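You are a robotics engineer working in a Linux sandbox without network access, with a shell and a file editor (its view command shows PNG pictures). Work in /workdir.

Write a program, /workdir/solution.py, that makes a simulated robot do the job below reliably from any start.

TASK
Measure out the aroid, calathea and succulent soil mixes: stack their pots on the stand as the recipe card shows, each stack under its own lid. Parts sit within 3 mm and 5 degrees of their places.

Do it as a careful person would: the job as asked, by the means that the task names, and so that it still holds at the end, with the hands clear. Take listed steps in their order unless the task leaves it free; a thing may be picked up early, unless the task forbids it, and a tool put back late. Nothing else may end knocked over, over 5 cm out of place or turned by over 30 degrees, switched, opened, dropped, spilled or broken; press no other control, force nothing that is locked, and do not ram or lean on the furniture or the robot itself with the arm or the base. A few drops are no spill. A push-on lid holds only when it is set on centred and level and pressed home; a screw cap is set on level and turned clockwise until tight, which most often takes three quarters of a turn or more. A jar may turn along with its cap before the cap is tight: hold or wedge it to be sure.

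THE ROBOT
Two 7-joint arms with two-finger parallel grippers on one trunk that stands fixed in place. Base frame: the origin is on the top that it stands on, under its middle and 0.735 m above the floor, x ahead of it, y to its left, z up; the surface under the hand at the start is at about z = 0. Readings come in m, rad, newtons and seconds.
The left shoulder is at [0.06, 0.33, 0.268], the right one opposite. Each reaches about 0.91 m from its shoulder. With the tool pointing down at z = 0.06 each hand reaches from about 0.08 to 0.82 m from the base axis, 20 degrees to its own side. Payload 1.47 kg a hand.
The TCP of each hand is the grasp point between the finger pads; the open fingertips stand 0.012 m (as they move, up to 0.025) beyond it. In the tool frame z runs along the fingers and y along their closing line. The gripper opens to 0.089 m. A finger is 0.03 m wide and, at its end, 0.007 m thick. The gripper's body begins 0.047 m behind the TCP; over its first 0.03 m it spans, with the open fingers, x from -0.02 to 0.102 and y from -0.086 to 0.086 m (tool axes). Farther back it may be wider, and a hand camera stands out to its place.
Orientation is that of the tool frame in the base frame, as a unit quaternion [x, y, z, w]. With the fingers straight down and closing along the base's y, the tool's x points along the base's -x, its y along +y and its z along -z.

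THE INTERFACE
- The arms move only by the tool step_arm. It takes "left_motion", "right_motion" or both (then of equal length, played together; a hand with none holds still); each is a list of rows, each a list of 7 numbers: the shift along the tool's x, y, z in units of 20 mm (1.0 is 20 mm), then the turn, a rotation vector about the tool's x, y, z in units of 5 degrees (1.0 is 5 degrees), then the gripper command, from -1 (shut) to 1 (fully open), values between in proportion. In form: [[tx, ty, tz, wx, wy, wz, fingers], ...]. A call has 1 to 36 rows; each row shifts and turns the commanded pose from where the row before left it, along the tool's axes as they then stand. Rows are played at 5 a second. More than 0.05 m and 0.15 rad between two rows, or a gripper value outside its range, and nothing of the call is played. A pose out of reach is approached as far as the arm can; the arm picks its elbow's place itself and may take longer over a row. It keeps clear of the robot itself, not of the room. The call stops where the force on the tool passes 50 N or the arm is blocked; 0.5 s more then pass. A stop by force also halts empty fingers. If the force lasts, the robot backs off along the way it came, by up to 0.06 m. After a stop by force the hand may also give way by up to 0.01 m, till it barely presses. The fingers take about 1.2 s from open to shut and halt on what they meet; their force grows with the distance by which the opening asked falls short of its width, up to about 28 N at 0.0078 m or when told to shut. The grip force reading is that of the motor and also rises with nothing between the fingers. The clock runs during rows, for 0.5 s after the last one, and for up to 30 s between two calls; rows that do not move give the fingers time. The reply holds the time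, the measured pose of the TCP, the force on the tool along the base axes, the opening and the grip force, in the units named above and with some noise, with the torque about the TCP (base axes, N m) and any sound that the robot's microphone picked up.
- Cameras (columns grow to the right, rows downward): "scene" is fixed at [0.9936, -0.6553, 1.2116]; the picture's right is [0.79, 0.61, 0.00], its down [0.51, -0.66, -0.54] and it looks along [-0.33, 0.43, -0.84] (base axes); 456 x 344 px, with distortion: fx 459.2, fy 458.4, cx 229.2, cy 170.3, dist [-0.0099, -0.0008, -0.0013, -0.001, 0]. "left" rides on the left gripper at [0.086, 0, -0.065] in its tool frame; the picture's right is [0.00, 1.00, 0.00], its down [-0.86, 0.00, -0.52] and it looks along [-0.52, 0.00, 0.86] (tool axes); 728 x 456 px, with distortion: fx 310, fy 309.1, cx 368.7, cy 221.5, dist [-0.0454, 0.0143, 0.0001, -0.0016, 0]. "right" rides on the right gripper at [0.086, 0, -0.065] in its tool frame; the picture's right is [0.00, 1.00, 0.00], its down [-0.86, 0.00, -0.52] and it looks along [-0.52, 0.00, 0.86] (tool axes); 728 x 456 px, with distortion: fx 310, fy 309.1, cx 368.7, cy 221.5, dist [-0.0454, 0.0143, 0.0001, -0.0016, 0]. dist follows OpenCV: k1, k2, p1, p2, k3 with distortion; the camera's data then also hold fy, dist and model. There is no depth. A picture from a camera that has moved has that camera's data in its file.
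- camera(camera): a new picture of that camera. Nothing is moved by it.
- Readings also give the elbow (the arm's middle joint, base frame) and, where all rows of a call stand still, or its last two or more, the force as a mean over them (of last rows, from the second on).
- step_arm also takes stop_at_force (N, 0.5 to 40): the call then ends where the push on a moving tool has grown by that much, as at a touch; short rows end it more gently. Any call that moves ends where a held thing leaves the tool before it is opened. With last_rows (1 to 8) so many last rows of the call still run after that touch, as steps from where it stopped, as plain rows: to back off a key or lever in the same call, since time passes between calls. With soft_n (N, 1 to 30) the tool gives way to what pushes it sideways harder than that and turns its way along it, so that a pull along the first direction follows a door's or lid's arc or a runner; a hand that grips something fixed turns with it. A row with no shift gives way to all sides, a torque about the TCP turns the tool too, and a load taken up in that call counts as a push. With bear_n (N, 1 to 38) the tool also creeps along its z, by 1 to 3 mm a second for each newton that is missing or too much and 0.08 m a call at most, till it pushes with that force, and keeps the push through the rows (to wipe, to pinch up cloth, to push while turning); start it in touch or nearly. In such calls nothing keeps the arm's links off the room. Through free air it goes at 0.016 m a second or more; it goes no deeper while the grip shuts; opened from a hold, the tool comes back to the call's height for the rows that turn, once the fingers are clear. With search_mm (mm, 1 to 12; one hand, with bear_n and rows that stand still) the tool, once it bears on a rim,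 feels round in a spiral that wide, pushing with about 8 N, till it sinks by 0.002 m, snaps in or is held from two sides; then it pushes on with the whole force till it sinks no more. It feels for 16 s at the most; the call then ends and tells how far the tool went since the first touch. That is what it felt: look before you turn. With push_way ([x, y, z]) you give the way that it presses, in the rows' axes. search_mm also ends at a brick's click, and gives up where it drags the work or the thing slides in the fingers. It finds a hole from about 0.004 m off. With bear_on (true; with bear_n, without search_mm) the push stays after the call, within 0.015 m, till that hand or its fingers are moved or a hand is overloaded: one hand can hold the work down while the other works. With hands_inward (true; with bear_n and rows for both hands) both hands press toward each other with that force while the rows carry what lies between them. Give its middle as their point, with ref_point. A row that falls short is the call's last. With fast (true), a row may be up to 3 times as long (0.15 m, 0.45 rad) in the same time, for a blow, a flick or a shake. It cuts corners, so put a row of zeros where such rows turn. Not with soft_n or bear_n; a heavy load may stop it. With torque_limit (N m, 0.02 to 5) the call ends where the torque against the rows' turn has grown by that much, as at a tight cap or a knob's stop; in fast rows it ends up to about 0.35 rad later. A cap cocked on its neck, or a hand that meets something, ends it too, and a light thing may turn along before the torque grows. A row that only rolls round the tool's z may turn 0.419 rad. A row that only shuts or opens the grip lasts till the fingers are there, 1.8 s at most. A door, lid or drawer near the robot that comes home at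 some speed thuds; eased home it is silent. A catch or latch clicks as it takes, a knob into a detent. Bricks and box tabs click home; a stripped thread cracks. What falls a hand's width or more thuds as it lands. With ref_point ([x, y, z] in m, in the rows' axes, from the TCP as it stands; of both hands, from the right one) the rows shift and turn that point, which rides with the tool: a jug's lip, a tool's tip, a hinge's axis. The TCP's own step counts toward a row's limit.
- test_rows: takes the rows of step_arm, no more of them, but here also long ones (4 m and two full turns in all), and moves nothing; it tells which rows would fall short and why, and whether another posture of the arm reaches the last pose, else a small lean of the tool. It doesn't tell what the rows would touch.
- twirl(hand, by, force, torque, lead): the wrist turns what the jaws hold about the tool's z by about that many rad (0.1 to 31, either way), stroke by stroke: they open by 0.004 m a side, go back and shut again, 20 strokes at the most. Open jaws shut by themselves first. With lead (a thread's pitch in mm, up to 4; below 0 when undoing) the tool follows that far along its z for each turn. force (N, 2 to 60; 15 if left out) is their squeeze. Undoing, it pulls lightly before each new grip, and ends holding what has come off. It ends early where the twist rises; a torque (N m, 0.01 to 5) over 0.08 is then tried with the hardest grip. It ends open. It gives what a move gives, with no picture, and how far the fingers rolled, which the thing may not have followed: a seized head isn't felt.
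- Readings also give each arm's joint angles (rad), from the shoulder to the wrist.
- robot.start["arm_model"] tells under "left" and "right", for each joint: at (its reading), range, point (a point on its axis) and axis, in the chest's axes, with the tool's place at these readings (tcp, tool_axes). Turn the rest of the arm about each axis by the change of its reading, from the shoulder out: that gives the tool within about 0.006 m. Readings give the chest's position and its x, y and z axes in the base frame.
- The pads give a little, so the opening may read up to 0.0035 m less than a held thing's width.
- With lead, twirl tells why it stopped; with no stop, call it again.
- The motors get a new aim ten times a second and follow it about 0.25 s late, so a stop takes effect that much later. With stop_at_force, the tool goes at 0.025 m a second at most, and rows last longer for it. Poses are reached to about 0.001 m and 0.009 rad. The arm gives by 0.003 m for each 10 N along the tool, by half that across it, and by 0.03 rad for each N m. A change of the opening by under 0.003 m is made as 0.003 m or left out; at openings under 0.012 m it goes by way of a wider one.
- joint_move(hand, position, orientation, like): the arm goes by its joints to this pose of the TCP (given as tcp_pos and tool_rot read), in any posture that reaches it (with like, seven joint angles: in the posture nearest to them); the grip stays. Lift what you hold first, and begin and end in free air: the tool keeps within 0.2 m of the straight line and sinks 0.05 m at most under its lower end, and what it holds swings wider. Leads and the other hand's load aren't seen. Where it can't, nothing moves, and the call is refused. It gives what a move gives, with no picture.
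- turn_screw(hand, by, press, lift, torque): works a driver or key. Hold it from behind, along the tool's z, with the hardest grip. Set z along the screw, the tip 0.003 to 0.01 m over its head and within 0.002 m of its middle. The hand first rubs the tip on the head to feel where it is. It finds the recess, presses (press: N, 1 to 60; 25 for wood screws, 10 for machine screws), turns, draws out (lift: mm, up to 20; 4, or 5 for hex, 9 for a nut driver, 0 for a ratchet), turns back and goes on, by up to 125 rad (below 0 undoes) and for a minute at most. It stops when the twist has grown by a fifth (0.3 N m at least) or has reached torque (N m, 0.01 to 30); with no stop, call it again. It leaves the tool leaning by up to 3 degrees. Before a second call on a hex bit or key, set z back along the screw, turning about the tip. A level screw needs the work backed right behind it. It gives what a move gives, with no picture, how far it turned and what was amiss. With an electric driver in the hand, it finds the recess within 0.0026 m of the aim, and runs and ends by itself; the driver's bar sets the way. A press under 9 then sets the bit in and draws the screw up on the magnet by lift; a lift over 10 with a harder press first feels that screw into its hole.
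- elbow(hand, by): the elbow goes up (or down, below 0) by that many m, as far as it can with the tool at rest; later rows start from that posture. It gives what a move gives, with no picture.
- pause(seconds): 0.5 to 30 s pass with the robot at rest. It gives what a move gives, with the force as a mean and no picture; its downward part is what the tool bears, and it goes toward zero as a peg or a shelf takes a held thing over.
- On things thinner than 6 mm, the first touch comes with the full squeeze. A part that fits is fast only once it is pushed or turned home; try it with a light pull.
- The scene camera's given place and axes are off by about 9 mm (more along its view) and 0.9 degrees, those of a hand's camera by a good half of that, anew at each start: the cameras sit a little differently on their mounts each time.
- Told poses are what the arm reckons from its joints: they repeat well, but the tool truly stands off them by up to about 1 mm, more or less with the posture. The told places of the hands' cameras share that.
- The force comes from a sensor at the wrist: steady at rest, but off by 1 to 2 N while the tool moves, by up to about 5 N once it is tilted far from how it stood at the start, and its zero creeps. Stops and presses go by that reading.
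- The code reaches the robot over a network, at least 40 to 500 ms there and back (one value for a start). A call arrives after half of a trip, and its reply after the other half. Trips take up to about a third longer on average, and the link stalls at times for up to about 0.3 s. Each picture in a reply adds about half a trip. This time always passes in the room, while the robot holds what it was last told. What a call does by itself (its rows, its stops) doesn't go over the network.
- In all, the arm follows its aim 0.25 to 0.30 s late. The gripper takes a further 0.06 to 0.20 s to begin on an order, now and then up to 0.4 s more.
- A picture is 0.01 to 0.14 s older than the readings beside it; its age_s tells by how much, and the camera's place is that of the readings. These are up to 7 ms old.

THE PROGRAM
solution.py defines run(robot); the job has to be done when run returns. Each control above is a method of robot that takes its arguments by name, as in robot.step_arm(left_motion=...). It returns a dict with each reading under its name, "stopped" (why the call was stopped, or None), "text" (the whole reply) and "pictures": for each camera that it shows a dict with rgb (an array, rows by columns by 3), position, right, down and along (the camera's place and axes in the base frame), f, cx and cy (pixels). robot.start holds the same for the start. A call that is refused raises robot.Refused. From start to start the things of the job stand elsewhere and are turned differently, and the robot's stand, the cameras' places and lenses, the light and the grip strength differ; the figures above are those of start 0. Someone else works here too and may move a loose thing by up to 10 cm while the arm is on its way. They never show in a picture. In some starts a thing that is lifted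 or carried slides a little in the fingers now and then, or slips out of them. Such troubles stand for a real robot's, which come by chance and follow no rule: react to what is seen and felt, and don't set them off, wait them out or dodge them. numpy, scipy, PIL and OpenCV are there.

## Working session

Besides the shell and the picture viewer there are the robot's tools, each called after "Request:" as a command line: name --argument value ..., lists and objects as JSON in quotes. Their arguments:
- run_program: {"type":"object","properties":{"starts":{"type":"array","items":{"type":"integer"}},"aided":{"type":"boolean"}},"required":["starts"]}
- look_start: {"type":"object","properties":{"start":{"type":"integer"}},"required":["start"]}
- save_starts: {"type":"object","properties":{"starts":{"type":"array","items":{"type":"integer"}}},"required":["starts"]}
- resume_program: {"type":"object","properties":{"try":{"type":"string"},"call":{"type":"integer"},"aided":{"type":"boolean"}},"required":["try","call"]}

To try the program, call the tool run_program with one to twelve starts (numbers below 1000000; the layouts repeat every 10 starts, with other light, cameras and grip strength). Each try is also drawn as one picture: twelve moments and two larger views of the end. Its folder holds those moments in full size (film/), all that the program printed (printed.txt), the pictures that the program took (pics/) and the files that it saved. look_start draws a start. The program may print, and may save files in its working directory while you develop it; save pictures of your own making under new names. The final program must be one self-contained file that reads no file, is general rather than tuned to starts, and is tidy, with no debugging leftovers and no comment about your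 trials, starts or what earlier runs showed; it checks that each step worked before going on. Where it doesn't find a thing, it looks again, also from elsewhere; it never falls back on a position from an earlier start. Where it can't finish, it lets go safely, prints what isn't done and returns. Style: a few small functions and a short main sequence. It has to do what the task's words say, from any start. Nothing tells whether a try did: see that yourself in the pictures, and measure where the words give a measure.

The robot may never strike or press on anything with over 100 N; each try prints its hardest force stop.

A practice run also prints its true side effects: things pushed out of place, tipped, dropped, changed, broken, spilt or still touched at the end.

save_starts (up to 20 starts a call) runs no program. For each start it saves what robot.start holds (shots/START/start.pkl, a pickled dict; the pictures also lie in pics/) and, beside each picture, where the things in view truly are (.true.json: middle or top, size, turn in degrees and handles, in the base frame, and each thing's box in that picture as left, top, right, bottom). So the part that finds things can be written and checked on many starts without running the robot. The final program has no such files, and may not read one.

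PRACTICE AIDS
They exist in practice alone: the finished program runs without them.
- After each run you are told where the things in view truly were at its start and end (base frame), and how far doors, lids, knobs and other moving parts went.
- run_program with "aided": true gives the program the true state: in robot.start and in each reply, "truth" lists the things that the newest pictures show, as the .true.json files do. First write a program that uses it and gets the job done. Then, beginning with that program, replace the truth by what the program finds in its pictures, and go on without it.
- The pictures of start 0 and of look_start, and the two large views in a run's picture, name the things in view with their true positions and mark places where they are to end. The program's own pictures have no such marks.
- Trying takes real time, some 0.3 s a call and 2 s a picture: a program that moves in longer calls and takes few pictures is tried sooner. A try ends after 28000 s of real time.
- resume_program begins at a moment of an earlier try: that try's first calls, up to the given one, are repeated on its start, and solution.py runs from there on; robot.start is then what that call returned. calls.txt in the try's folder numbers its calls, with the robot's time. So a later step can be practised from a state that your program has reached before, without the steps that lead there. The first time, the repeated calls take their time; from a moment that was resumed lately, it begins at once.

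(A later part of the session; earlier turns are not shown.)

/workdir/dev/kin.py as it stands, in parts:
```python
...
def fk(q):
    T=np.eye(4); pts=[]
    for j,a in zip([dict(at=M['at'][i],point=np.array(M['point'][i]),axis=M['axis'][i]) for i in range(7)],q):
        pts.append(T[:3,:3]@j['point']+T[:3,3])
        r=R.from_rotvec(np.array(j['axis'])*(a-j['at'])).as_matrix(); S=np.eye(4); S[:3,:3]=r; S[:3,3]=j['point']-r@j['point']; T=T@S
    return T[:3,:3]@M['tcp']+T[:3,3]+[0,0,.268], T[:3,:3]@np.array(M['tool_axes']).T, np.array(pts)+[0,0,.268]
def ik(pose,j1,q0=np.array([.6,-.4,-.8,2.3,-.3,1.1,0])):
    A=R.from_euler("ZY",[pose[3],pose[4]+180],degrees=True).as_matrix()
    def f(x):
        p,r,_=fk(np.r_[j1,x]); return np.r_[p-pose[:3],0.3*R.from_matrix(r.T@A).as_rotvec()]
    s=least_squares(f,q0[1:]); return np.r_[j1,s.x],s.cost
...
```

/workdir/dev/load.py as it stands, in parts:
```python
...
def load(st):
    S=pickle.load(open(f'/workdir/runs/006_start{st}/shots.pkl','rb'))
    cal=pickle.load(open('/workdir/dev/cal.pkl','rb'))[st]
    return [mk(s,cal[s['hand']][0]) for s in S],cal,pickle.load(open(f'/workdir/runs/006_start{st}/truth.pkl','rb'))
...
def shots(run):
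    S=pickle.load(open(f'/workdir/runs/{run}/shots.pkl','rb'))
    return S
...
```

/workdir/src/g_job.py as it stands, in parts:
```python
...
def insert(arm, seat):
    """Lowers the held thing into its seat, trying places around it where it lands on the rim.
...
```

View /workdir/v/a.png

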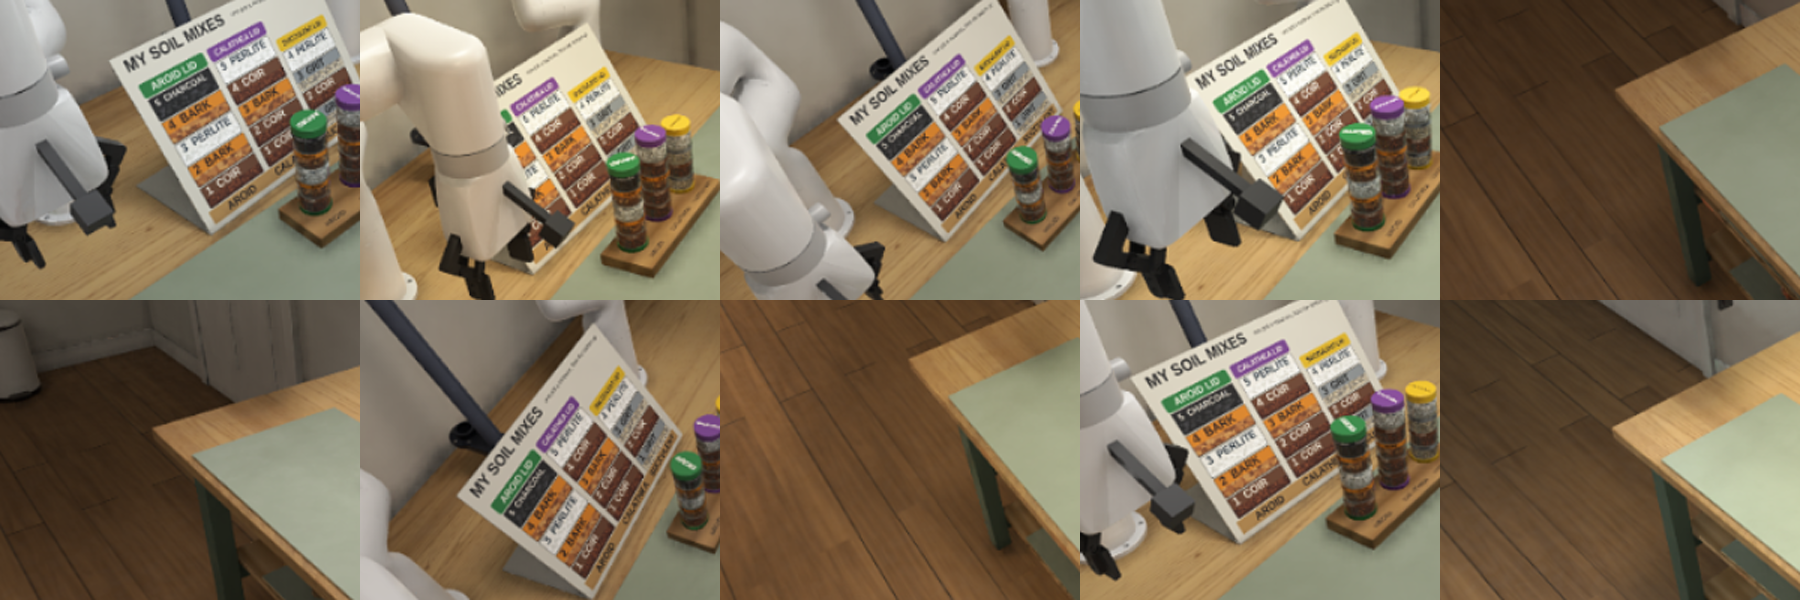

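```bash
cd /workdir; cat > /tmp/j.py <<'E'
import pickle, numpy as np, sys
np.set_printoptions(precision=2, suppress=True, linewidth=200)
for st in (66,67,60):
    S=pickle.load(open(f"runs/012_start{st}/shots.pkl","rb"))
    print(st)
    for i,s in enumerate(S):
        if (st==66 and 14<i<40) or s['j'][0]<0.1: print(i,s['call'],s["hand"][0],s["tcp"],s["j"],s["tag"][1:4])
E
python3 /tmp/j.py; head -5 runs/012_start66/log.txt | cut -c1-200; grep find_things runs/012_start66/log.txt
```

```text
66
15 38 l [0.41 0.   0.32] [0.43 0.42 0.22 1.23 0.26 1.94 0.69] ['find_recipe', 'survey', 'build']
16 42 r [ 0.5  -0.42  0.27] [ 0.63 -0.4  -0.77  2.27 -0.3   0.92  0.02] ['overview', 'survey', 'build']
17 44 r [ 0.46 -0.42  0.27] [ 0.34 -0.31 -0.38  2.24 -0.41  1.16  1.52] ['overview', 'survey', 'build']
18 46 r [ 0.47 -0.16  0.27] [ 0.53 -0.05 -0.01  1.97 -0.26  1.31  1.99] ['overview', 'survey', 'build']
19 48 r [ 0.5  -0.12  0.27] [ 0.57 -0.13 -0.07  2.14 -0.18  0.91  0.59] ['overview', 'survey', 'build']
20 50 r [ 0.47 -0.08  0.27] [ 0.69 -0.08 -0.24  2.04  0.25  1.07 -1.23] ['overview', 'survey', 'build']
21 52 r [ 0.48 -0.32  0.27] [ 0.55 -0.22 -0.61  2.13  0.14  1.21 -1.67] ['overview', 'survey', 'build']
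22 54 r [ 0.42 -0.3   0.27] [ 0.23 -0.47 -0.13  2.38 -0.07  1.13  0.14] ['overview', 'survey', 'build']
23 56 r [0.4  0.04 0.27] [ 0.34 -0.11  0.6   2.13 -0.38  0.88  1.15] ['find_stand', 'survey', 'build']
24 58 r [0.36 0.03 0.14] [ 0.33  0.12  0.56  2.2  -0.08  0.84  0.94] ['look_over', 'find_stand', 'survey']
25 60 r [0.36 0.12 0.14] [ 0.49  0.38  0.55  1.89 -0.24  0.94  1.16] ['look_over', 'find_stand', 'survey']
26 62 r [0.36 0.22 0.14] [ 0.7   0.66  0.5   1.47 -0.34  1.1   1.26] ['look_over', 'find_stand', 'survey']
27 64 r [0.4  0.17 0.15] [ 0.8   0.55  0.23  1.54 -0.14  1.07  2.45] ['look_over', 'find_stand', 'survey']
28 66 r [0.37 0.16 0.25] [ 0.72  0.37  0.35  1.53 -0.13  1.26  1.87] ['look_over', 'find_stand', 'survey']
29 68 r [0.41 0.07 0.15] [ 0.26  0.35  0.66  1.92 -0.27  0.96 -0.53] ['look_over', 'find_stand', 'survey']
30 72 r [ 0.5  -0.2   0.14] [ 0.83  0.09 -0.56  2.23  0.07  0.83  0.23] ['look_over', 'pick', 'add_part']
31 74 r [ 0.55 -0.21  0.08] [ 0.78  0.37 -0.56  2.09  0.28  0.75  0.05] ['pick', 'add_part', 'build']
32 78 r [ 0.55 -0.21  0.04] [ 0.74  0.46 -0.5   2.09  0.35  0.67  0.01] ['pick', 'add_part', 'build']
33 81 r [0.51 0.12 0.09] [ 1.07  0.74 -0.41  1.44  0.32  1.03  0.6 ] ['check_held', 'add_part', 'build']
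34 83 r [0.4  0.12 0.09] [ 1.27  0.51 -0.4   1.83  0.26  0.86  0.74] ['check_held', 'insert', 'add_part']
35 87 r [0.4  0.12 0.07] [ 1.26  0.53 -0.39  1.84  0.27  0.83  0.74] ['check_held', 'insert', 'add_part']
36 91 r [0.4  0.12 0.07] [ 1.26  0.53 -0.39  1.83  0.27  0.83  0.74] ['check_held', 'insert', 'add_part']
37 95 r [0.4  0.12 0.07] [ 1.26  0.53 -0.39  1.83  0.27  0.83  0.74] ['check_held', 'insert', 'add_part']
38 101 r [0.4  0.12 0.07] [ 1.26  0.53 -0.38  1.83  0.26  0.83  0.74] ['check_held', 'insert', 'add_part']
39 110 r [0.35 0.12 0.16] [ 1.35  0.3  -0.4   1.89  0.14  0.98  0.89] ['look_over', 'check_stack', 'add_part']
67
13 34 l [ 0.4  -0.03  0.15] [ 0.02  0.27  0.84  2.05 -0.26  0.92 -0.58] ['look_over', 'find_stand', 'survey']
14 36 l [0.41 0.06 0.33] [0.04 0.32 0.57 1.42 0.15 1.9  0.65] ['find_recipe', 'survey', 'build']
60
  34    62    find_stand -> ('left', array([-3.1,  4.4,  1.1,  4.9, -0.4,  4.2]), array([402.1,  23.4,  36. , 402.1, 115.3,  36. , 402.3, 207.2,  37. ]))
  38    71    find_recipe -> ([['coir', 'bark', 'perlite', 'bark', 'charcoal'], ['coir', 'coir', 'bark', 'coir', 'perlite'], ['grit', 'coir', 'grit', 'perlite']], array([281.,  21.,  54.]))
  68   127    find_stand -> ('right', array([ 0.7,  2.6,  5.7, -1.4, 13.4, -4.8]), array([402. ,  23.3,  36. , 401.9, 115.4,  36. , 402. , 207.6,  36.8]))
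  70   135    find_things -> pic 30
        coir top[629.6 321.   45. ] tilt0 s0.60
  70   135    find_things -> pic 30
 572   969    find_things -> pic 171
```

```bash
cd /workdir; tail -22 runs/012_start66/log.txt | cut -c1-170; cat > /tmp/k.py <<'E'
import sys; sys.path.insert(0,'/workdir/dev')
from kin import *
rest=np.array([0.7, -0.34, -0.86, 2.05, -0.26, 1.33, -0.06])
out=[]
for st in (66,67,63):
    S=pickle.load(open(f"runs/012_start{st}/shots.pkl","rb"))
    for s in S[::3]:
        sd=1 if s['hand']=='left' else -1
        yaw=(sd*np.degrees(np.arctan2(-s['rot'][0,1],s['rot'][1,1]))+30)%360-30
        p=np.r_[s['tcp']*[1,sd,1],yaw,0]; p=p+(np.array([.46,.45,.3,180,0])-p)/3; p[2]=.3
        q,c=ik(p,max(s['j'][0]-.15,-0.1),s['j'])
        if c>1e-8: print('unreach',p); continue
        P=np.array([fk(q+(rest-q)*t)[0] for t in np.linspace(0,1,12)]); out.append(np.r_[P.min(0),P.max(0),q[0]])
out=np.array(out); print(out.min(0),out.max(0))
E
python3 /tmp/k.py
```

```text
 496   837 carry [510.  115.4 510.  115.4]
 499   841    see_held -> foot[ 0.4 -0.1 31.6] pitch0.2 s0.43
 499   841 insert [402.7 116.  183. ]
 501   845    see_held -> foot[ 0.5  0.1 31.7] pitch0.2 s0.51
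 506   853    feel True tcp-goal [-0.1 -0.2  8.3] F [-0.1  0.8  0.7] foot z 183.3
 506   853    insert -> True
 512   860    check_stack -> n=6 calathea top[402.7 115.9 203. ] tilt0 s0.58 off [0.8 0.6]
 514   865 pick right succulent top[ 572.8 -300.    29. ] tilt0 s0.68 pic 150
 516   868    refit -> succulent top[ 572.4 -299.8   29. ] tilt0 s0.76
 518   871    refit -> succulent top[ 572.4 -300.    29. ] tilt0 s0.70
 522   876    see_held -> foot[ 0.2 -0.6 31. ] pitch0.0 s0.65
 522   876    pick -> yaw -180 op 52.3 j1 0.62 held foot[-0.1 -0.  30.7] pitch0.0 s0.76
 522   876 carry [ 550.  -144.6  510.   140. ]
 525   883    see_held -> foot[ 0.5 -0.6 30.7] pitch-0.0 s0.54
 525   883 insert [402.  207.7 153. ]
 527   886    see_held -> foot[ 0.1 -0.5 30.9] pitch0.0 s0.57
 531   893    feel True tcp-goal [-0.2  0.5  8.8] F [ 0.2 -1.5  1.5] foot z 153.8
 531   893    insert -> True
 537   900    check_stack -> n=5 succulent top[402.1 208.7 173. ] tilt0 s0.64 off [0.1 1. ]
 572   969    find_things -> pic 171

 572   969 END j1min,-j1max,elbow x,-y,z {'left': array([  -3., -143.,   -5.,  -49.,   46.]), 'right': array([ -39., -138.,   -5.,  -44.,   36.])} cpu 59
[0.37 0.01 0.3  0.46 0.45 0.3  0.03] [0.46 0.45 0.3  0.58 0.5  0.33 1.68]
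```

```bash
cd /workdir; ls; wc -l src/*; cat dev/build.sh; cat src/a_head.py src/b_view.py
```

```text
__pycache__
dev
keep
pics
runs
shots
solution.py
src
start0
v
   62 src/a_head.py
  138 src/b_view.py
  129 src/c_fit.py
   57 src/d_card.py
  119 src/e_arm.py
  138 src/f_table.py
  240 src/g_job.py
   64 src/z_dev.py
  947 total
#!/bin/bash
cd /workdir
if [ "$1" = final ]; then cat src/[a-y]_*.py > solution.py; else cat src/[a-z]_*.py > solution.py; fi
python3 -m py_compile solution.py && wc -l solution.py
"""Stacks the soil pots on the stand as the recipe card shows, each stack under its lid."""
from dataclasses import dataclass, replace
from functools import cached_property

import cv2
import numpy as np
from scipy.optimize import least_squares, linear_sum_assignment
from scipy.spatial.transform import Rotation

MIXES = ("aroid", "calathea", "succulent")          # their rings and lids: green, purple, yellow
FILLS = ("coir", "bark", "perlite", "grit", "charcoal")
LEVEL, UP = np.eye(3)[:2], np.eye(3)[2]

RADIUS = 0.026          # of a pot or lid
POT_HEIGHT = 0.036
LID_HEIGHT = 0.020
FOOT = 0.006            # how deep a pot or lid sits in the one below
RING_RADIUS = 0.025
MAT_Z = 0.009
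STAND_Z = MAT_Z + 0.024
RING_Z = STAND_Z + FOOT / 2
CAMERA_AT = np.array([0.086, 0.0, -0.065])          # tool frame
WIDE_OPEN, GRASP_OPENING, RELEASE_OPENING = 0.0888, 0.072, 0.068
GRASP_HEIGHT = 0.031    # of the TCP over a held thing's foot
FRONT_X = 0.51          # in front of the stand
CARRY_Z, CARRY_STRIDE = 0.09, 0.03
SHOULDER = np.array([0.06, 0.33])                   # of the left arm
REST = (0.46, 0.45, 0.3)
REST_JOINTS = [0.7, -0.34, -0.86, 2.05, -0.26, 1.33, -0.06]     # keeps the shoulder off the card
ATTEMPTS = 10


def unit(v):
    return v / np.linalg.norm(v, axis=-1, keepdims=True)


def circle(n):
    a = np.linspace(0, 2 * np.pi, n, endpoint=False)
    return np.stack([np.cos(a), np.sin(a), 0 * a], -1)


def lattice(*axes):
    return np.stack(np.meshgrid(*axes, indexing="ij"), -1)


def span(half, step):
    return np.arange(-round(half / step), round(half / step) + 1) * step


def patch(middle, half_x, half_y, step):
    """A level grid of points around middle."""
    return lattice(span(half_x, step), span(half_y, step), [0.0])[:, :, 0] + middle


def apart(a, b):
    """The level distance between points."""
    return np.linalg.norm(a[..., :2] - b[..., :2], axis=-1)


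class Setback(Exception):
    """A step did not work out."""

# ---------------------------------------------------------------- pictures

class View:
    """A hand camera's picture, with the camera's place corrected by its mount error."""

    def __init__(self, picture, tcp, tool, opening, mount):
        self.picture, self.tcp, self.tool, self.opening = picture, tcp, tool, opening
        self.rgb = picture["rgb"].astype(np.float32)
        axes = np.array([picture["right"], picture["down"], picture["along"]]).T
        self.told_axes = Rotation.from_matrix(axes).as_matrix()
        self.remount(mount)

    def remount(self, mount):
        self.place = self.picture["position"] + self.told_axes @ mount[:3]
        self.axes = self.told_axes @ Rotation.from_rotvec(mount[3:]).as_matrix()
        return self

    def pixels(self, points):
        local = (points - self.place) @ self.axes
        depth = np.maximum(local[..., 2], 1e-3)
        x, y = local[..., 0] / depth, local[..., 1] / depth
        k1, k2, p1, p2, k3 = self.picture["dist"]
        r = np.minimum(x * x + y * y, 3.0)
        scale = 1 + r * (k1 + r * (k2 + r * k3))
        u = x * scale + 2 * p1 * x * y + p2 * (r + 2 * x * x)
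        v = y * scale + 2 * p2 * x * y + p1 * (r + 2 * y * y)
        p = self.picture
        return np.stack([p["f"] * u + p["cx"], p["fy"] * v + p["cy"]], -1)

    def sample(self, image, points):
        """The image's values where the points show; zero outside the picture."""
        return read(image, self.pixels(points))

    def follows(self, curves, detail):
        """For each curve: the sum of the edge strength along it, and how many of its pieces show."""
        uv = self.pixels(curves)
        middles, (du, dv) = (uv[:, 1:] + uv[:, :-1]) / 2, np.moveaxis(unit(np.diff(uv, axis=1) + 1e-9), -1, 0)
        edge = read(self.edges[detail], middles)
        return np.array([edge[..., 0] * (du * du - dv * dv) + edge[..., 1] * 2 * du * dv, read(self.clear, middles)]).sum(2)

    @cached_property
    def clear(self):
        """1 where the open gripper does not hide the room."""
        mask = np.ones(self.rgb.shape[:2], np.float32)
        if self.opening < 2 * RADIUS + 0.004:
            return mask
        inner, tip = self.opening / 2 - 0.001, tip_length(self.opening) + 0.002
        for side in (-1, 1):
            for corners in ([(inner, tip), (inner + 0.01, tip), (inner, tip - 0.05), (inner + 0.02, tip - 0.045)],
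                            [(inner, tip - 0.045), (inner + 0.022, tip - 0.04), (inner + 0.045, -0.06), (0.02, -0.055)],
                            [(0, -0.044), (0.055, -0.044), (0, -0.06), (0.055, -0.06)]):
                box = np.array([(x, side * y, z) for x in (-0.017, 0.017) for y, z in corners])
                hull = cv2.convexHull(self.pixels(self.tcp + box @ self.tool.T).astype(np.int32))
                cv2.fillConvexPoly(mask, hull, 0)
        return mask

    @cached_property
    def edges(self):
        """The edge field, from coarse to fine."""
        field = edge_field(self.rgb) * self.clear[..., None]
        return [cv2.GaussianBlur(field, (0, 0), blur) for blur in (2.5, 1.2)] + [field]


def read(image, uv):
    values = cv2.remap(image, uv.astype(np.float32).reshape(-1, uv.shape[-2], 2), None, cv2.INTER_LINEAR)
    return values.reshape(uv.shape[:-1] + image.shape[2:])


def edge_field(rgb):
    """Edge strength (0 to 1) times the cosine and sine of twice the edge's direction."""
    light = np.log(cv2.GaussianBlur(rgb, (0, 0), 0.8) + 15)
    dx, dy = (cv2.Sobel(light, cv2.CV_32F, *order, scale=1 / 8) for order in ((1, 0), (0, 1)))
    xx, yy, xy = ((a * b).sum(2) for a, b in ((dx, dx), (dy, dy), (dx, dy)))
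    return np.dstack([yy - xx, -2 * xy]) / np.sqrt((xx + yy + 0.03 ** 2) * (xx + yy + 0.2 ** 2))[..., None]


def tip_length(opening):
    """How far the fingertips stand beyond the TCP."""
    return np.sqrt(0.055 ** 2 - (opening / 2 - 0.009) ** 2) - 0.029


def tint(rgb, mix):
    """How much a colour leans toward that of a mix's ring."""
    r, g, b = np.moveaxis(rgb + 8, -1, 0)
    yellow = np.maximum((np.minimum(r, g) - b) / (abs(np.maximum(r, g) - b) + 15), 0.3)
    return ((g - r) / (g + r), (b - g) / (b + g), yellow)[mix]


# ---------------------------------------------------------------- the stand

def find_ring(view, mix, near, reach):
    """The middle of a mix's ring, taken to lie level with near, or None."""
    grid = patch(near, reach + 0.034, reach + 0.034, 0.001)
    radii = np.linalg.norm(patch(0, 0.034, 0.034, 0.001), axis=2)
    pattern = np.exp(-((radii - RING_RADIUS) / 0.0025) ** 2).astype(np.float32)
    match = cv2.matchTemplate(tint(view.sample(view.rgb, grid), mix), pattern, cv2.TM_CCOEFF,
                              mask=(radii < 0.034).astype(np.float32))
    i, j = np.unravel_index(match.argmax(), match.shape)
    middle, rays, steps = grid[i + 34, j + 34], circle(72), RING_RADIUS + span(0.0076, 0.0002)
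    for _ in range(2):
        values = tint(view.sample(view.rgb, middle + rays[:, None] * steps[:, None]), mix)
        low, high = np.median(values[:, [0, 1, -2, -1]]), np.median(values.max(1))
        weights = np.clip((values - low) / (high - low + 1e-6) * 2.5 - 0.75, 0, 1)
        found = weights @ steps / (weights.sum(1) + 1e-9)
        fit = least_squares(lambda q: q[0] + rays[:, :2] @ q[1:] - found, [RING_RADIUS, 0, 0],
                            loss="cauchy", f_scale=0.0002)
        middle = middle + [fit.x[1], fit.x[2], 0]
    good = np.mean(abs(fit.fun) < 0.0006) > 0.75 and abs(fit.x[0] - RING_RADIUS) < 0.003 and high - low > 0.08
    return middle if good else None


def calibrate(views, rings):
    """The camera's mount error and the rings' middles that explain all the views."""
    mount = np.zeros(6)

    def unpack(q):
        return q[:6], np.c_[q[6:12].reshape(3, 2), [RING_Z, RING_Z, q[12]]]

    def misses(q):
        error, middles = unpack(q)
        return np.concatenate([view.remount(error).pixels(middles[mix]) - uv for view, mix, uv in seen]
                              + [error[:3] * 20, error[3:] * 20])

    for reach in (0.035, 0.02, 0.008):
        found = [(view, mix, find_ring(view.remount(mount), mix, rings[mix], reach))
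                 for view in views for mix in range(3)]
        seen = [(view, mix, view.pixels(middle)) for view, mix, middle in found if middle is not None]
        if len(seen) < 6:
            raise Setback("the rings were seen too seldom")
        fit = least_squares(misses, np.r_[mount, rings[:, :2].ravel(), rings[2, 2]],
                            loss="soft_l1", f_scale=0.5, x_scale=0.001)
        mount, rings = unpack(fit.x)
    if len(seen) < 1.5 * len(views) or np.median(abs(fit.fun)) > 0.8:
        raise Setback("the pictures of the rings did not agree")
    for view in views:
        view.remount(mount)
    return mount, rings
```

```bash
cd /workdir; cat src/c_fit.py src/d_card.py src/e_arm.py
```

```text
# ---------------------------------------------------------------- pots and lids

# Visible arcs: radius, depth under the top, and from and to which angle off the camera's side.
POT_EDGES = [(0.026, 0.0012, 0, 360), (0.026, 0.0087, -72, 72), (0.026, 0.0085, 108, 252)]
LID_EDGES = [(0.0263, 0.0017, 0, 360), (0.0265, 0.0142, -60, 60)]


@dataclass(eq=False)
class Thing:
    """A pot or lid: the middle of its top, and its axis from foot to top."""
    lid: bool
    top: np.ndarray
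    axis: np.ndarray
    score: float = 0.0
    name: str = ""

    @property
    def height(self):
        return LID_HEIGHT if self.lid else POT_HEIGHT

    @property
    def foot(self):
        return self.top - self.axis * self.height

    @property
    def middle(self):
        return self.top - self.axis * self.height / 2

    @property
    def tilt(self):
        return np.degrees(np.arccos(np.clip(self.axis[2], -1, 1)))


def moved(thing, turn, shift):
    return replace(thing, top=turn @ thing.top + shift, axis=turn @ thing.axis)


def outline(view, lid, tops, axes):
    """Curves of the edges that a pot (its label's two borders) or a lid shows, for each pose."""
    side = unit(np.cross(axes, view.place - tops + 1e-7))
    frame = np.stack([np.cross(side, axes), side, axes], 1)
    curves = []
    for radius, depth, start, end in LID_EDGES if lid else POT_EDGES:
        a = np.radians(np.arange(start, end + 1, 4))
        curves.append(tops[:, None] + np.c_[radius * np.cos(a), radius * np.sin(a), 0 * a - depth] @ frame)
    return curves


def agreement(views, lid, tops, axes, detail):
    """How well the pictures' edges follow the outline, for each pose."""
    along, shown = sum(view.follows(curve, detail) for view in views for curve in outline(view, lid, tops, axes))
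    return along / np.maximum(shown, 100)


def fit(views, thing, shifts, turns=(), reach=None):
    """The best pose near thing's, shifted only along shifts and turned only about turns.

    With reach (a number of 1 mm steps for each shift and turn) that whole range is searched first."""
    ways = np.array([np.r_[s, 0, 0, 0] for s in shifts] + [np.r_[0, 0, 0, t / RADIUS] for t in turns])
    near, top, axis = [[0, -1, 1]] * len(ways), thing.top, thing.axis
    stages = [([span(r, 1) for r in reach], 0, 0.001, 1)] if reach else []
    for steps, detail, size, rounds in stages + [(near, 1, 0.001, 8), (near, 2, 0.0004, 8), (near, 2, 0.00015, 8)]:
        moves = lattice(*steps).reshape(-1, len(ways)) @ ways * size
        for _ in range(rounds):
            tops, axes = top + moves[:, :3], unit(axis + np.cross(moves[:, 3:], axis))
            scores = agreement(views, thing.lid, tops, axes, detail)
            top, axis = tops[scores.argmax()], axes[scores.argmax()]
            if scores.argmax() == 0:
                break
    return replace(thing, top=top, axis=axis, score=scores.max())


def fit_resting(views, thing):
    """The pose of a thing near this one that stands on the mat, or leans on something."""
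    guess = replace(thing, top=np.r_[thing.top[:2], MAT_Z + thing.height], axis=UP)
    upright = fit(views, guess, 1.5 * LEVEL, reach=(7, 7))
    leaning = [fit(views, replace(guess, top=upright.top - 0.003 * UP, axis=unit(UP + 0.35 * way)), 1.5 * LEVEL, reach=(4, 4))
               for way in circle(8)]
    if thing.tilt > 5:
        leaning.append(fit(views, thing, LEVEL))
    best = fit(views, max(leaning, key=lambda t: t.score), np.eye(3), LEVEL)
    return best if best.tilt > 8 and best.score > (1.0 if thing.tilt > 5 else 1.25) * upright.score else upright


def round_places(views, grid, threshold):
    """The points of a level 1.5 mm grid around which the pictures show a pot-sized circle, best first."""
    x, y, _ = np.moveaxis(patch(0, 0.033, 0.033, 0.0015), -1, 0)
    angle, ring = np.arctan2(y, x), np.exp(-((np.hypot(x, y) - RADIUS + 0.0005) / 0.002) ** 2)
    seen = [cv2.erode(view.sample(view.clear, grid), np.ones((5, 5))) for view in views]
    field = sum(edge_field(view.sample(view.rgb, grid)) * mask[..., None] for view, mask in zip(views, seen))
    votes = []
    for sector in (0, np.pi / 3, 2 * np.pi / 3):
        weight = ring * np.cos(angle - sector) ** 8
        weight /= weight.sum()
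        along = (cv2.filter2D(field[..., 0], -1, weight * np.cos(2 * angle))
                 - cv2.filter2D(field[..., 1], -1, weight * np.sin(2 * angle)))
        votes.append(along / np.maximum(cv2.filter2D(sum(seen), -1, weight), 1))
    votes = np.min(votes, 0)
    peaks = (votes == cv2.dilate(votes, np.ones((25, 25)))) & (votes > threshold)
    return grid[peaks][np.argsort(-votes[peaks])]


# How the middle of a top differs from the mat, in logarithms: brightness, red over green,
# green over blue, and the spread of brightness; each with its usual scatter.
LOOKS = {"coir": ((-0.71, 0.27, -0.03, 0.13), (0.2, 0.05, 0.03, 0.06)),
         "bark": ((-0.57, 0.36, 0.16, 0.37), (0.2, 0.06, 0.04, 0.1)),
         "perlite": ((0.15, 0.01, -0.1, 0.18), (0.2, 0.03, 0.025, 0.06)),
         "grit": ((-0.05, 0.07, 0.0, 0.39), (0.2, 0.03, 0.025, 0.1)),
         "charcoal": ((-0.89, 0.02, -0.12, 0.23), (0.2, 0.03, 0.03, 0.08)),
         "aroid": ((-0.4, -0.56, 0.34, 0.7), (0.25, 0.17, 0.15, 0.3)),
         "calathea": ((0.0, 0.34, -0.59, 0.34), (0.2, 0.12, 0.15, 0.2)),
         "succulent": ((-0.05, 0.22, 1.05, 0.17), (0.25, 0.08, 0.2, 0.15))}


def unlikeness(views, middle):
    """For each name in LOOKS, how unlike it the top at middle looks in the views with least glare."""
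    disc = (middle + circle(24)[:, None] * np.linspace(0.003, 0.014, 12)[:, None]).reshape(-1, 3)
    mat = patch(np.array([0.5, 0.03, MAT_Z]), 0.13, 0.36, 0.005)
    looks = []
    for view in views:
        if view.sample(view.clear, disc).min() > 0.99 and unit(view.place - middle)[2] > 0.6:
            light = np.log(view.sample(view.rgb, disc) + 5)
            ground = np.median(view.sample(view.rgb, mat)[view.sample(view.clear, mat) > 0.99], 0)
            r, g, b = np.median(light, 0) - np.log(ground + 5)
            looks.append([(r + g + b) / 3, r - g, g - b, np.ptp(np.percentile(light.mean(1), [15, 85]))])
    darker = np.array(sorted(looks)[:(len(looks) + 1) // 2] or [[9] * 4])
    return {name: np.log(1 + (((darker - mean) / scatter) ** 2).sum(1) / 4).mean() for name, (mean, scatter) in LOOKS.items()}


# ---------------------------------------------------------------- the recipe card

CARD_HALF_WIDTH, CARD_LENGTH, CARD_LEAN = 0.212, 0.304, np.radians(30)
CARD_COLUMNS, CARD_ROW = (-0.132, 0.0, 0.132), 0.0393
PRINT = {"coir": (0.52, 0.33, 0.27), "bark": (1.0, 0.63, 0.25), "perlite": (1.03, 1.05, 1.08),
         "grit": (0.63, 0.66, 0.7), "charcoal": (0.23, 0.23, 0.24), "aroid": (0.33, 0.6, 0.4),
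         "calathea": (0.59, 0.39, 0.73), "succulent": (0.98, 0.85, 0.27)}       # as parts of the paper's colour


def on_card(poses, across, up):
    """Points of the card's face, for poses (x, y, yaw) of the middle of its lower edge."""
    x, y, yaw = np.moveaxis(poses[..., None], -2, 0)
    back = up * np.sin(CARD_LEAN)
    return np.stack(np.broadcast_arrays(x - across * np.sin(yaw) - back * np.cos(yaw),
                                        y + across * np.cos(yaw) - back * np.sin(yaw), up * np.cos(CARD_LEAN)), -1)


def find_card(view):
    """The pose at which the card's border and its columns' borders fit the picture best."""
    t = np.linspace(0, 1, 13)
    lines = [(CARD_HALF_WIDTH * (2 * t - 1), up) for up in (0.0, 0.011, CARD_LENGTH)]
    lines += [(side * CARD_HALF_WIDTH, CARD_LENGTH * t) for side in (-1, 1)]
    lines += [(column + side * 0.0595, 0.04 + 0.15 * t) for column in CARD_COLUMNS for side in (-1, 1)]
    pose = np.array([0.28, 0.0, 0.0])
    for detail, reach, step in ((0, (0.07, 0.16, 0.27), (0.005, 0.005, 0.03)), (1, (0.005, 0.005, 0.03), (0.001, 0.001, 0.006))):
        poses = pose + lattice(*map(span, reach, step)).reshape(-1, 3)
        scores = np.concatenate([sum(view.follows(on_card(part, *line), detail)[0] for line in lines)
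                                 for part in np.array_split(poses, 4)])
        pose = poses[scores.argmax()]
    return pose


def read_card(view, pose):
    """Each mix's fillings from the bottom up, or None if a column makes no sense."""
    def colours(across, up, half_width, half_height):
        spot = patch(np.array([across, up, 0]), half_width, half_height, 0.001).reshape(-1, 3)
        return view.sample(view.rgb, on_card(pose, spot[:, 0], spot[:, 1]))

    def ink(across, up):
        """The print colour that covers most of a strip."""
        paper = np.mean([np.percentile(colours(across + side, up, 0.003, 0.008), 75, 0) for side in (-0.067, 0.067)], 0)
        shades = colours(across, up, 0.056, 0.008) / paper
        shares = {name: np.mean(np.linalg.norm(shades - PRINT[name], axis=1) < 0.19) for name in PRINT}
        return max(shares, key=shares.get) if max(shares.values()) > 0.2 else None

    recipe = {}
    for column in CARD_COLUMNS:
        fills = []
        for up in 0.0365 + CARD_ROW * np.arange(6):
            lid = ink(column, up + 0.011)
            if lid in MIXES and set(fills) <= set(FILLS):
                recipe[lid] = fills
                break
            fills.append(ink(column, up + 0.027))
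    return [recipe[mix] for mix in MIXES] if len(recipe) == len(MIXES) else None


# ---------------------------------------------------------------- the arms
# A pose is (x, y, z, yaw, pitch) in m and degrees, fingers down. At yaw 180 the camera is
# on the far side of the hand and looks back toward the robot; positive pitch raises it.

def tool_axes(poses):
    return Rotation.from_euler("ZY", poses[..., 3:] + [0, 180], degrees=True).as_matrix()


def lifted(pose, by):
    return pose + [0, 0, by, 0, 0]


def at_least(pose, height):
    return lifted(pose, max(height - pose[2], 0))


def line(start, goal, stride=0.04):
    """Poses from start (left out) to goal, no more than one row apart."""
    rows = max(np.linalg.norm(goal[:3] - start[:3]) / stride, np.linalg.norm(goal[3:] - start[3:]) / 7.5, 1)
    return np.linspace(start, goal, int(np.ceil(rows)) + 1)[1:]


class Arm:
    def __init__(self, robot, hand):
        self.robot, self.hand, self.side = robot, hand, 1 if hand == "left" else -1
        self.width = WIDE_OPEN          # the opening asked for
        self.mount = np.zeros(6)        # the camera's mount error
        self.rings = None               # the stand's rings as this arm sees them
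        self.held = None                # what it holds, in the tool frame
        self.seen = None                # the same, as the camera last saw it
        self.note(robot.start)

    def note(self, reply):
        self.tcp, self.turn, self.joints, self.opening = (
            np.array(reply[f"{self.hand}_{key}"]) for key in ("tcp_pos", "tool_rot", "joint angles", "opening"))
        self.tool = Rotation.from_quat(self.turn).as_matrix()
        yaw = self.side * np.degrees(np.arctan2(-self.tool[0, 1], self.tool[1, 1]))
        self.pose = np.r_[self.tcp, self.side * ((yaw + 30) % 360 - 30), np.degrees(np.arcsin(self.tool[2, 0]))]

    def mirrored(self, x, y, z, yaw=180, pitch=0):
        """A pose given for the left arm, for this arm."""
        return np.array([x, self.side * y, z, self.side * yaw, pitch])

    def play(self, poses, **options):
        """Runs through the poses; tells why it stopped early, if it did."""
        turns = Rotation.from_matrix([self.tool, *tool_axes(poses)])
        shifts = turns[:-1].inv().apply(np.diff([self.tcp, *poses[:, :3]], axis=0))
        rows = np.c_[shifts / 0.02, (turns[:-1].inv() * turns[1:]).as_rotvec(degrees=True) / 5,
                     np.full(len(poses), 2 * self.width / WIDE_OPEN - 1)]
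        for first in range(0, len(rows), 36):
            reply = self.robot.step_arm(**{f"{self.hand}_motion": rows[first:first + 36].tolist()}, **options)
            self.note(reply)
            if reply["stopped"]:
                return reply["stopped"]
        return None

    def move(self, *goals, stride=0.04):
        """Goes through free air, resting a moment at each goal."""
        legs = [np.r_[line(start, goal, stride), [goal]] for start, goal in zip((self.pose, *goals), goals)]
        stopped = self.play(np.concatenate(legs))
        if stopped or np.linalg.norm(self.tcp - goals[-1][:3]) > 0.015:
            raise Setback(stopped or "a place was out of reach")

    def settle(self, goal, within=0.0004):
        for _ in range(4):
            self.move(goal)
            if apart(self.tcp, goal) < within:
                break

    def feel(self, goal, stride, force):
        """Goes toward goal until it touches something; tells whether it did."""
        return self.play(line(self.pose, goal, stride), stop_at_force=force) is not None

    def fingers(self, width):
        self.width = width
        self.play(np.tile(self.pose, (6, 1)))

    def rest(self):
        """Goes by its joints to the rest posture, from which rows let the elbow wander."""
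        pose = self.mirrored(*REST)
        turn = Rotation.from_matrix(tool_axes(pose)).as_quat()
        try:
            self.note(self.robot.joint_move(hand=self.hand, position=pose[:3].tolist(), orientation=turn.tolist(),
                                            like=REST_JOINTS))
        except self.robot.Refused as refusal:
            raise Setback(f"the {self.hand} arm could not take its rest posture") from refusal

    def reaches(self, points):
        return abs(apart(points, self.mirrored(*SHOULDER, 0)) - 0.48) < 0.19

    def look(self):
        picture = self.robot.camera(camera=self.hand)["pictures"][self.hand]
        return View(picture, self.tcp, self.tool, self.opening, self.mount)

    def in_room(self, thing):
        return moved(thing, self.tool, self.tcp)

    def in_hand(self, thing):
        return moved(thing, self.tool.T, -self.tool.T @ self.tcp)

    def pose_for(self, foot):
        """The pose that stands the held thing upright with its foot there."""
        pose = self.mirrored(0, 0, 0, 180, np.degrees(np.arcsin(self.held.axis[0])))
        return np.r_[foot - tool_axes(pose) @ self.held.foot, pose[3:]]

    def outline(self):
        """Points on the gripper and on what it holds, in the tool frame."""
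        half = (RADIUS if self.held else self.width / 2)
        boxes = [((-0.015, 0.015), (half, half + 0.009), (0.024, -0.01)),          # finger
                 ((-0.016, 0.016), (half, half + 0.018), (-0.018, -0.035)),
                 ((-0.02, 0.02), (half, half + 0.044), (-0.04, -0.08)),            # linkage
                 ((-0.032, 0.032), (0, 0.054), (-0.047, -0.16)),                   # body
                 ((0.04, 0.104), (0, 0.02), (-0.045, -0.11)),                      # camera
                 ((-0.059, -0.03), (0, 0.024), (-0.078, -0.15))]
        points = np.concatenate([lattice(*(np.linspace(*ends, 3) for ends in box)).reshape(-1, 3) for box in boxes])
        points = np.r_[points, points * [1, -1, 1]]
        return np.r_[points, self.held.foot + RADIUS * circle(12)] if self.held else points
```

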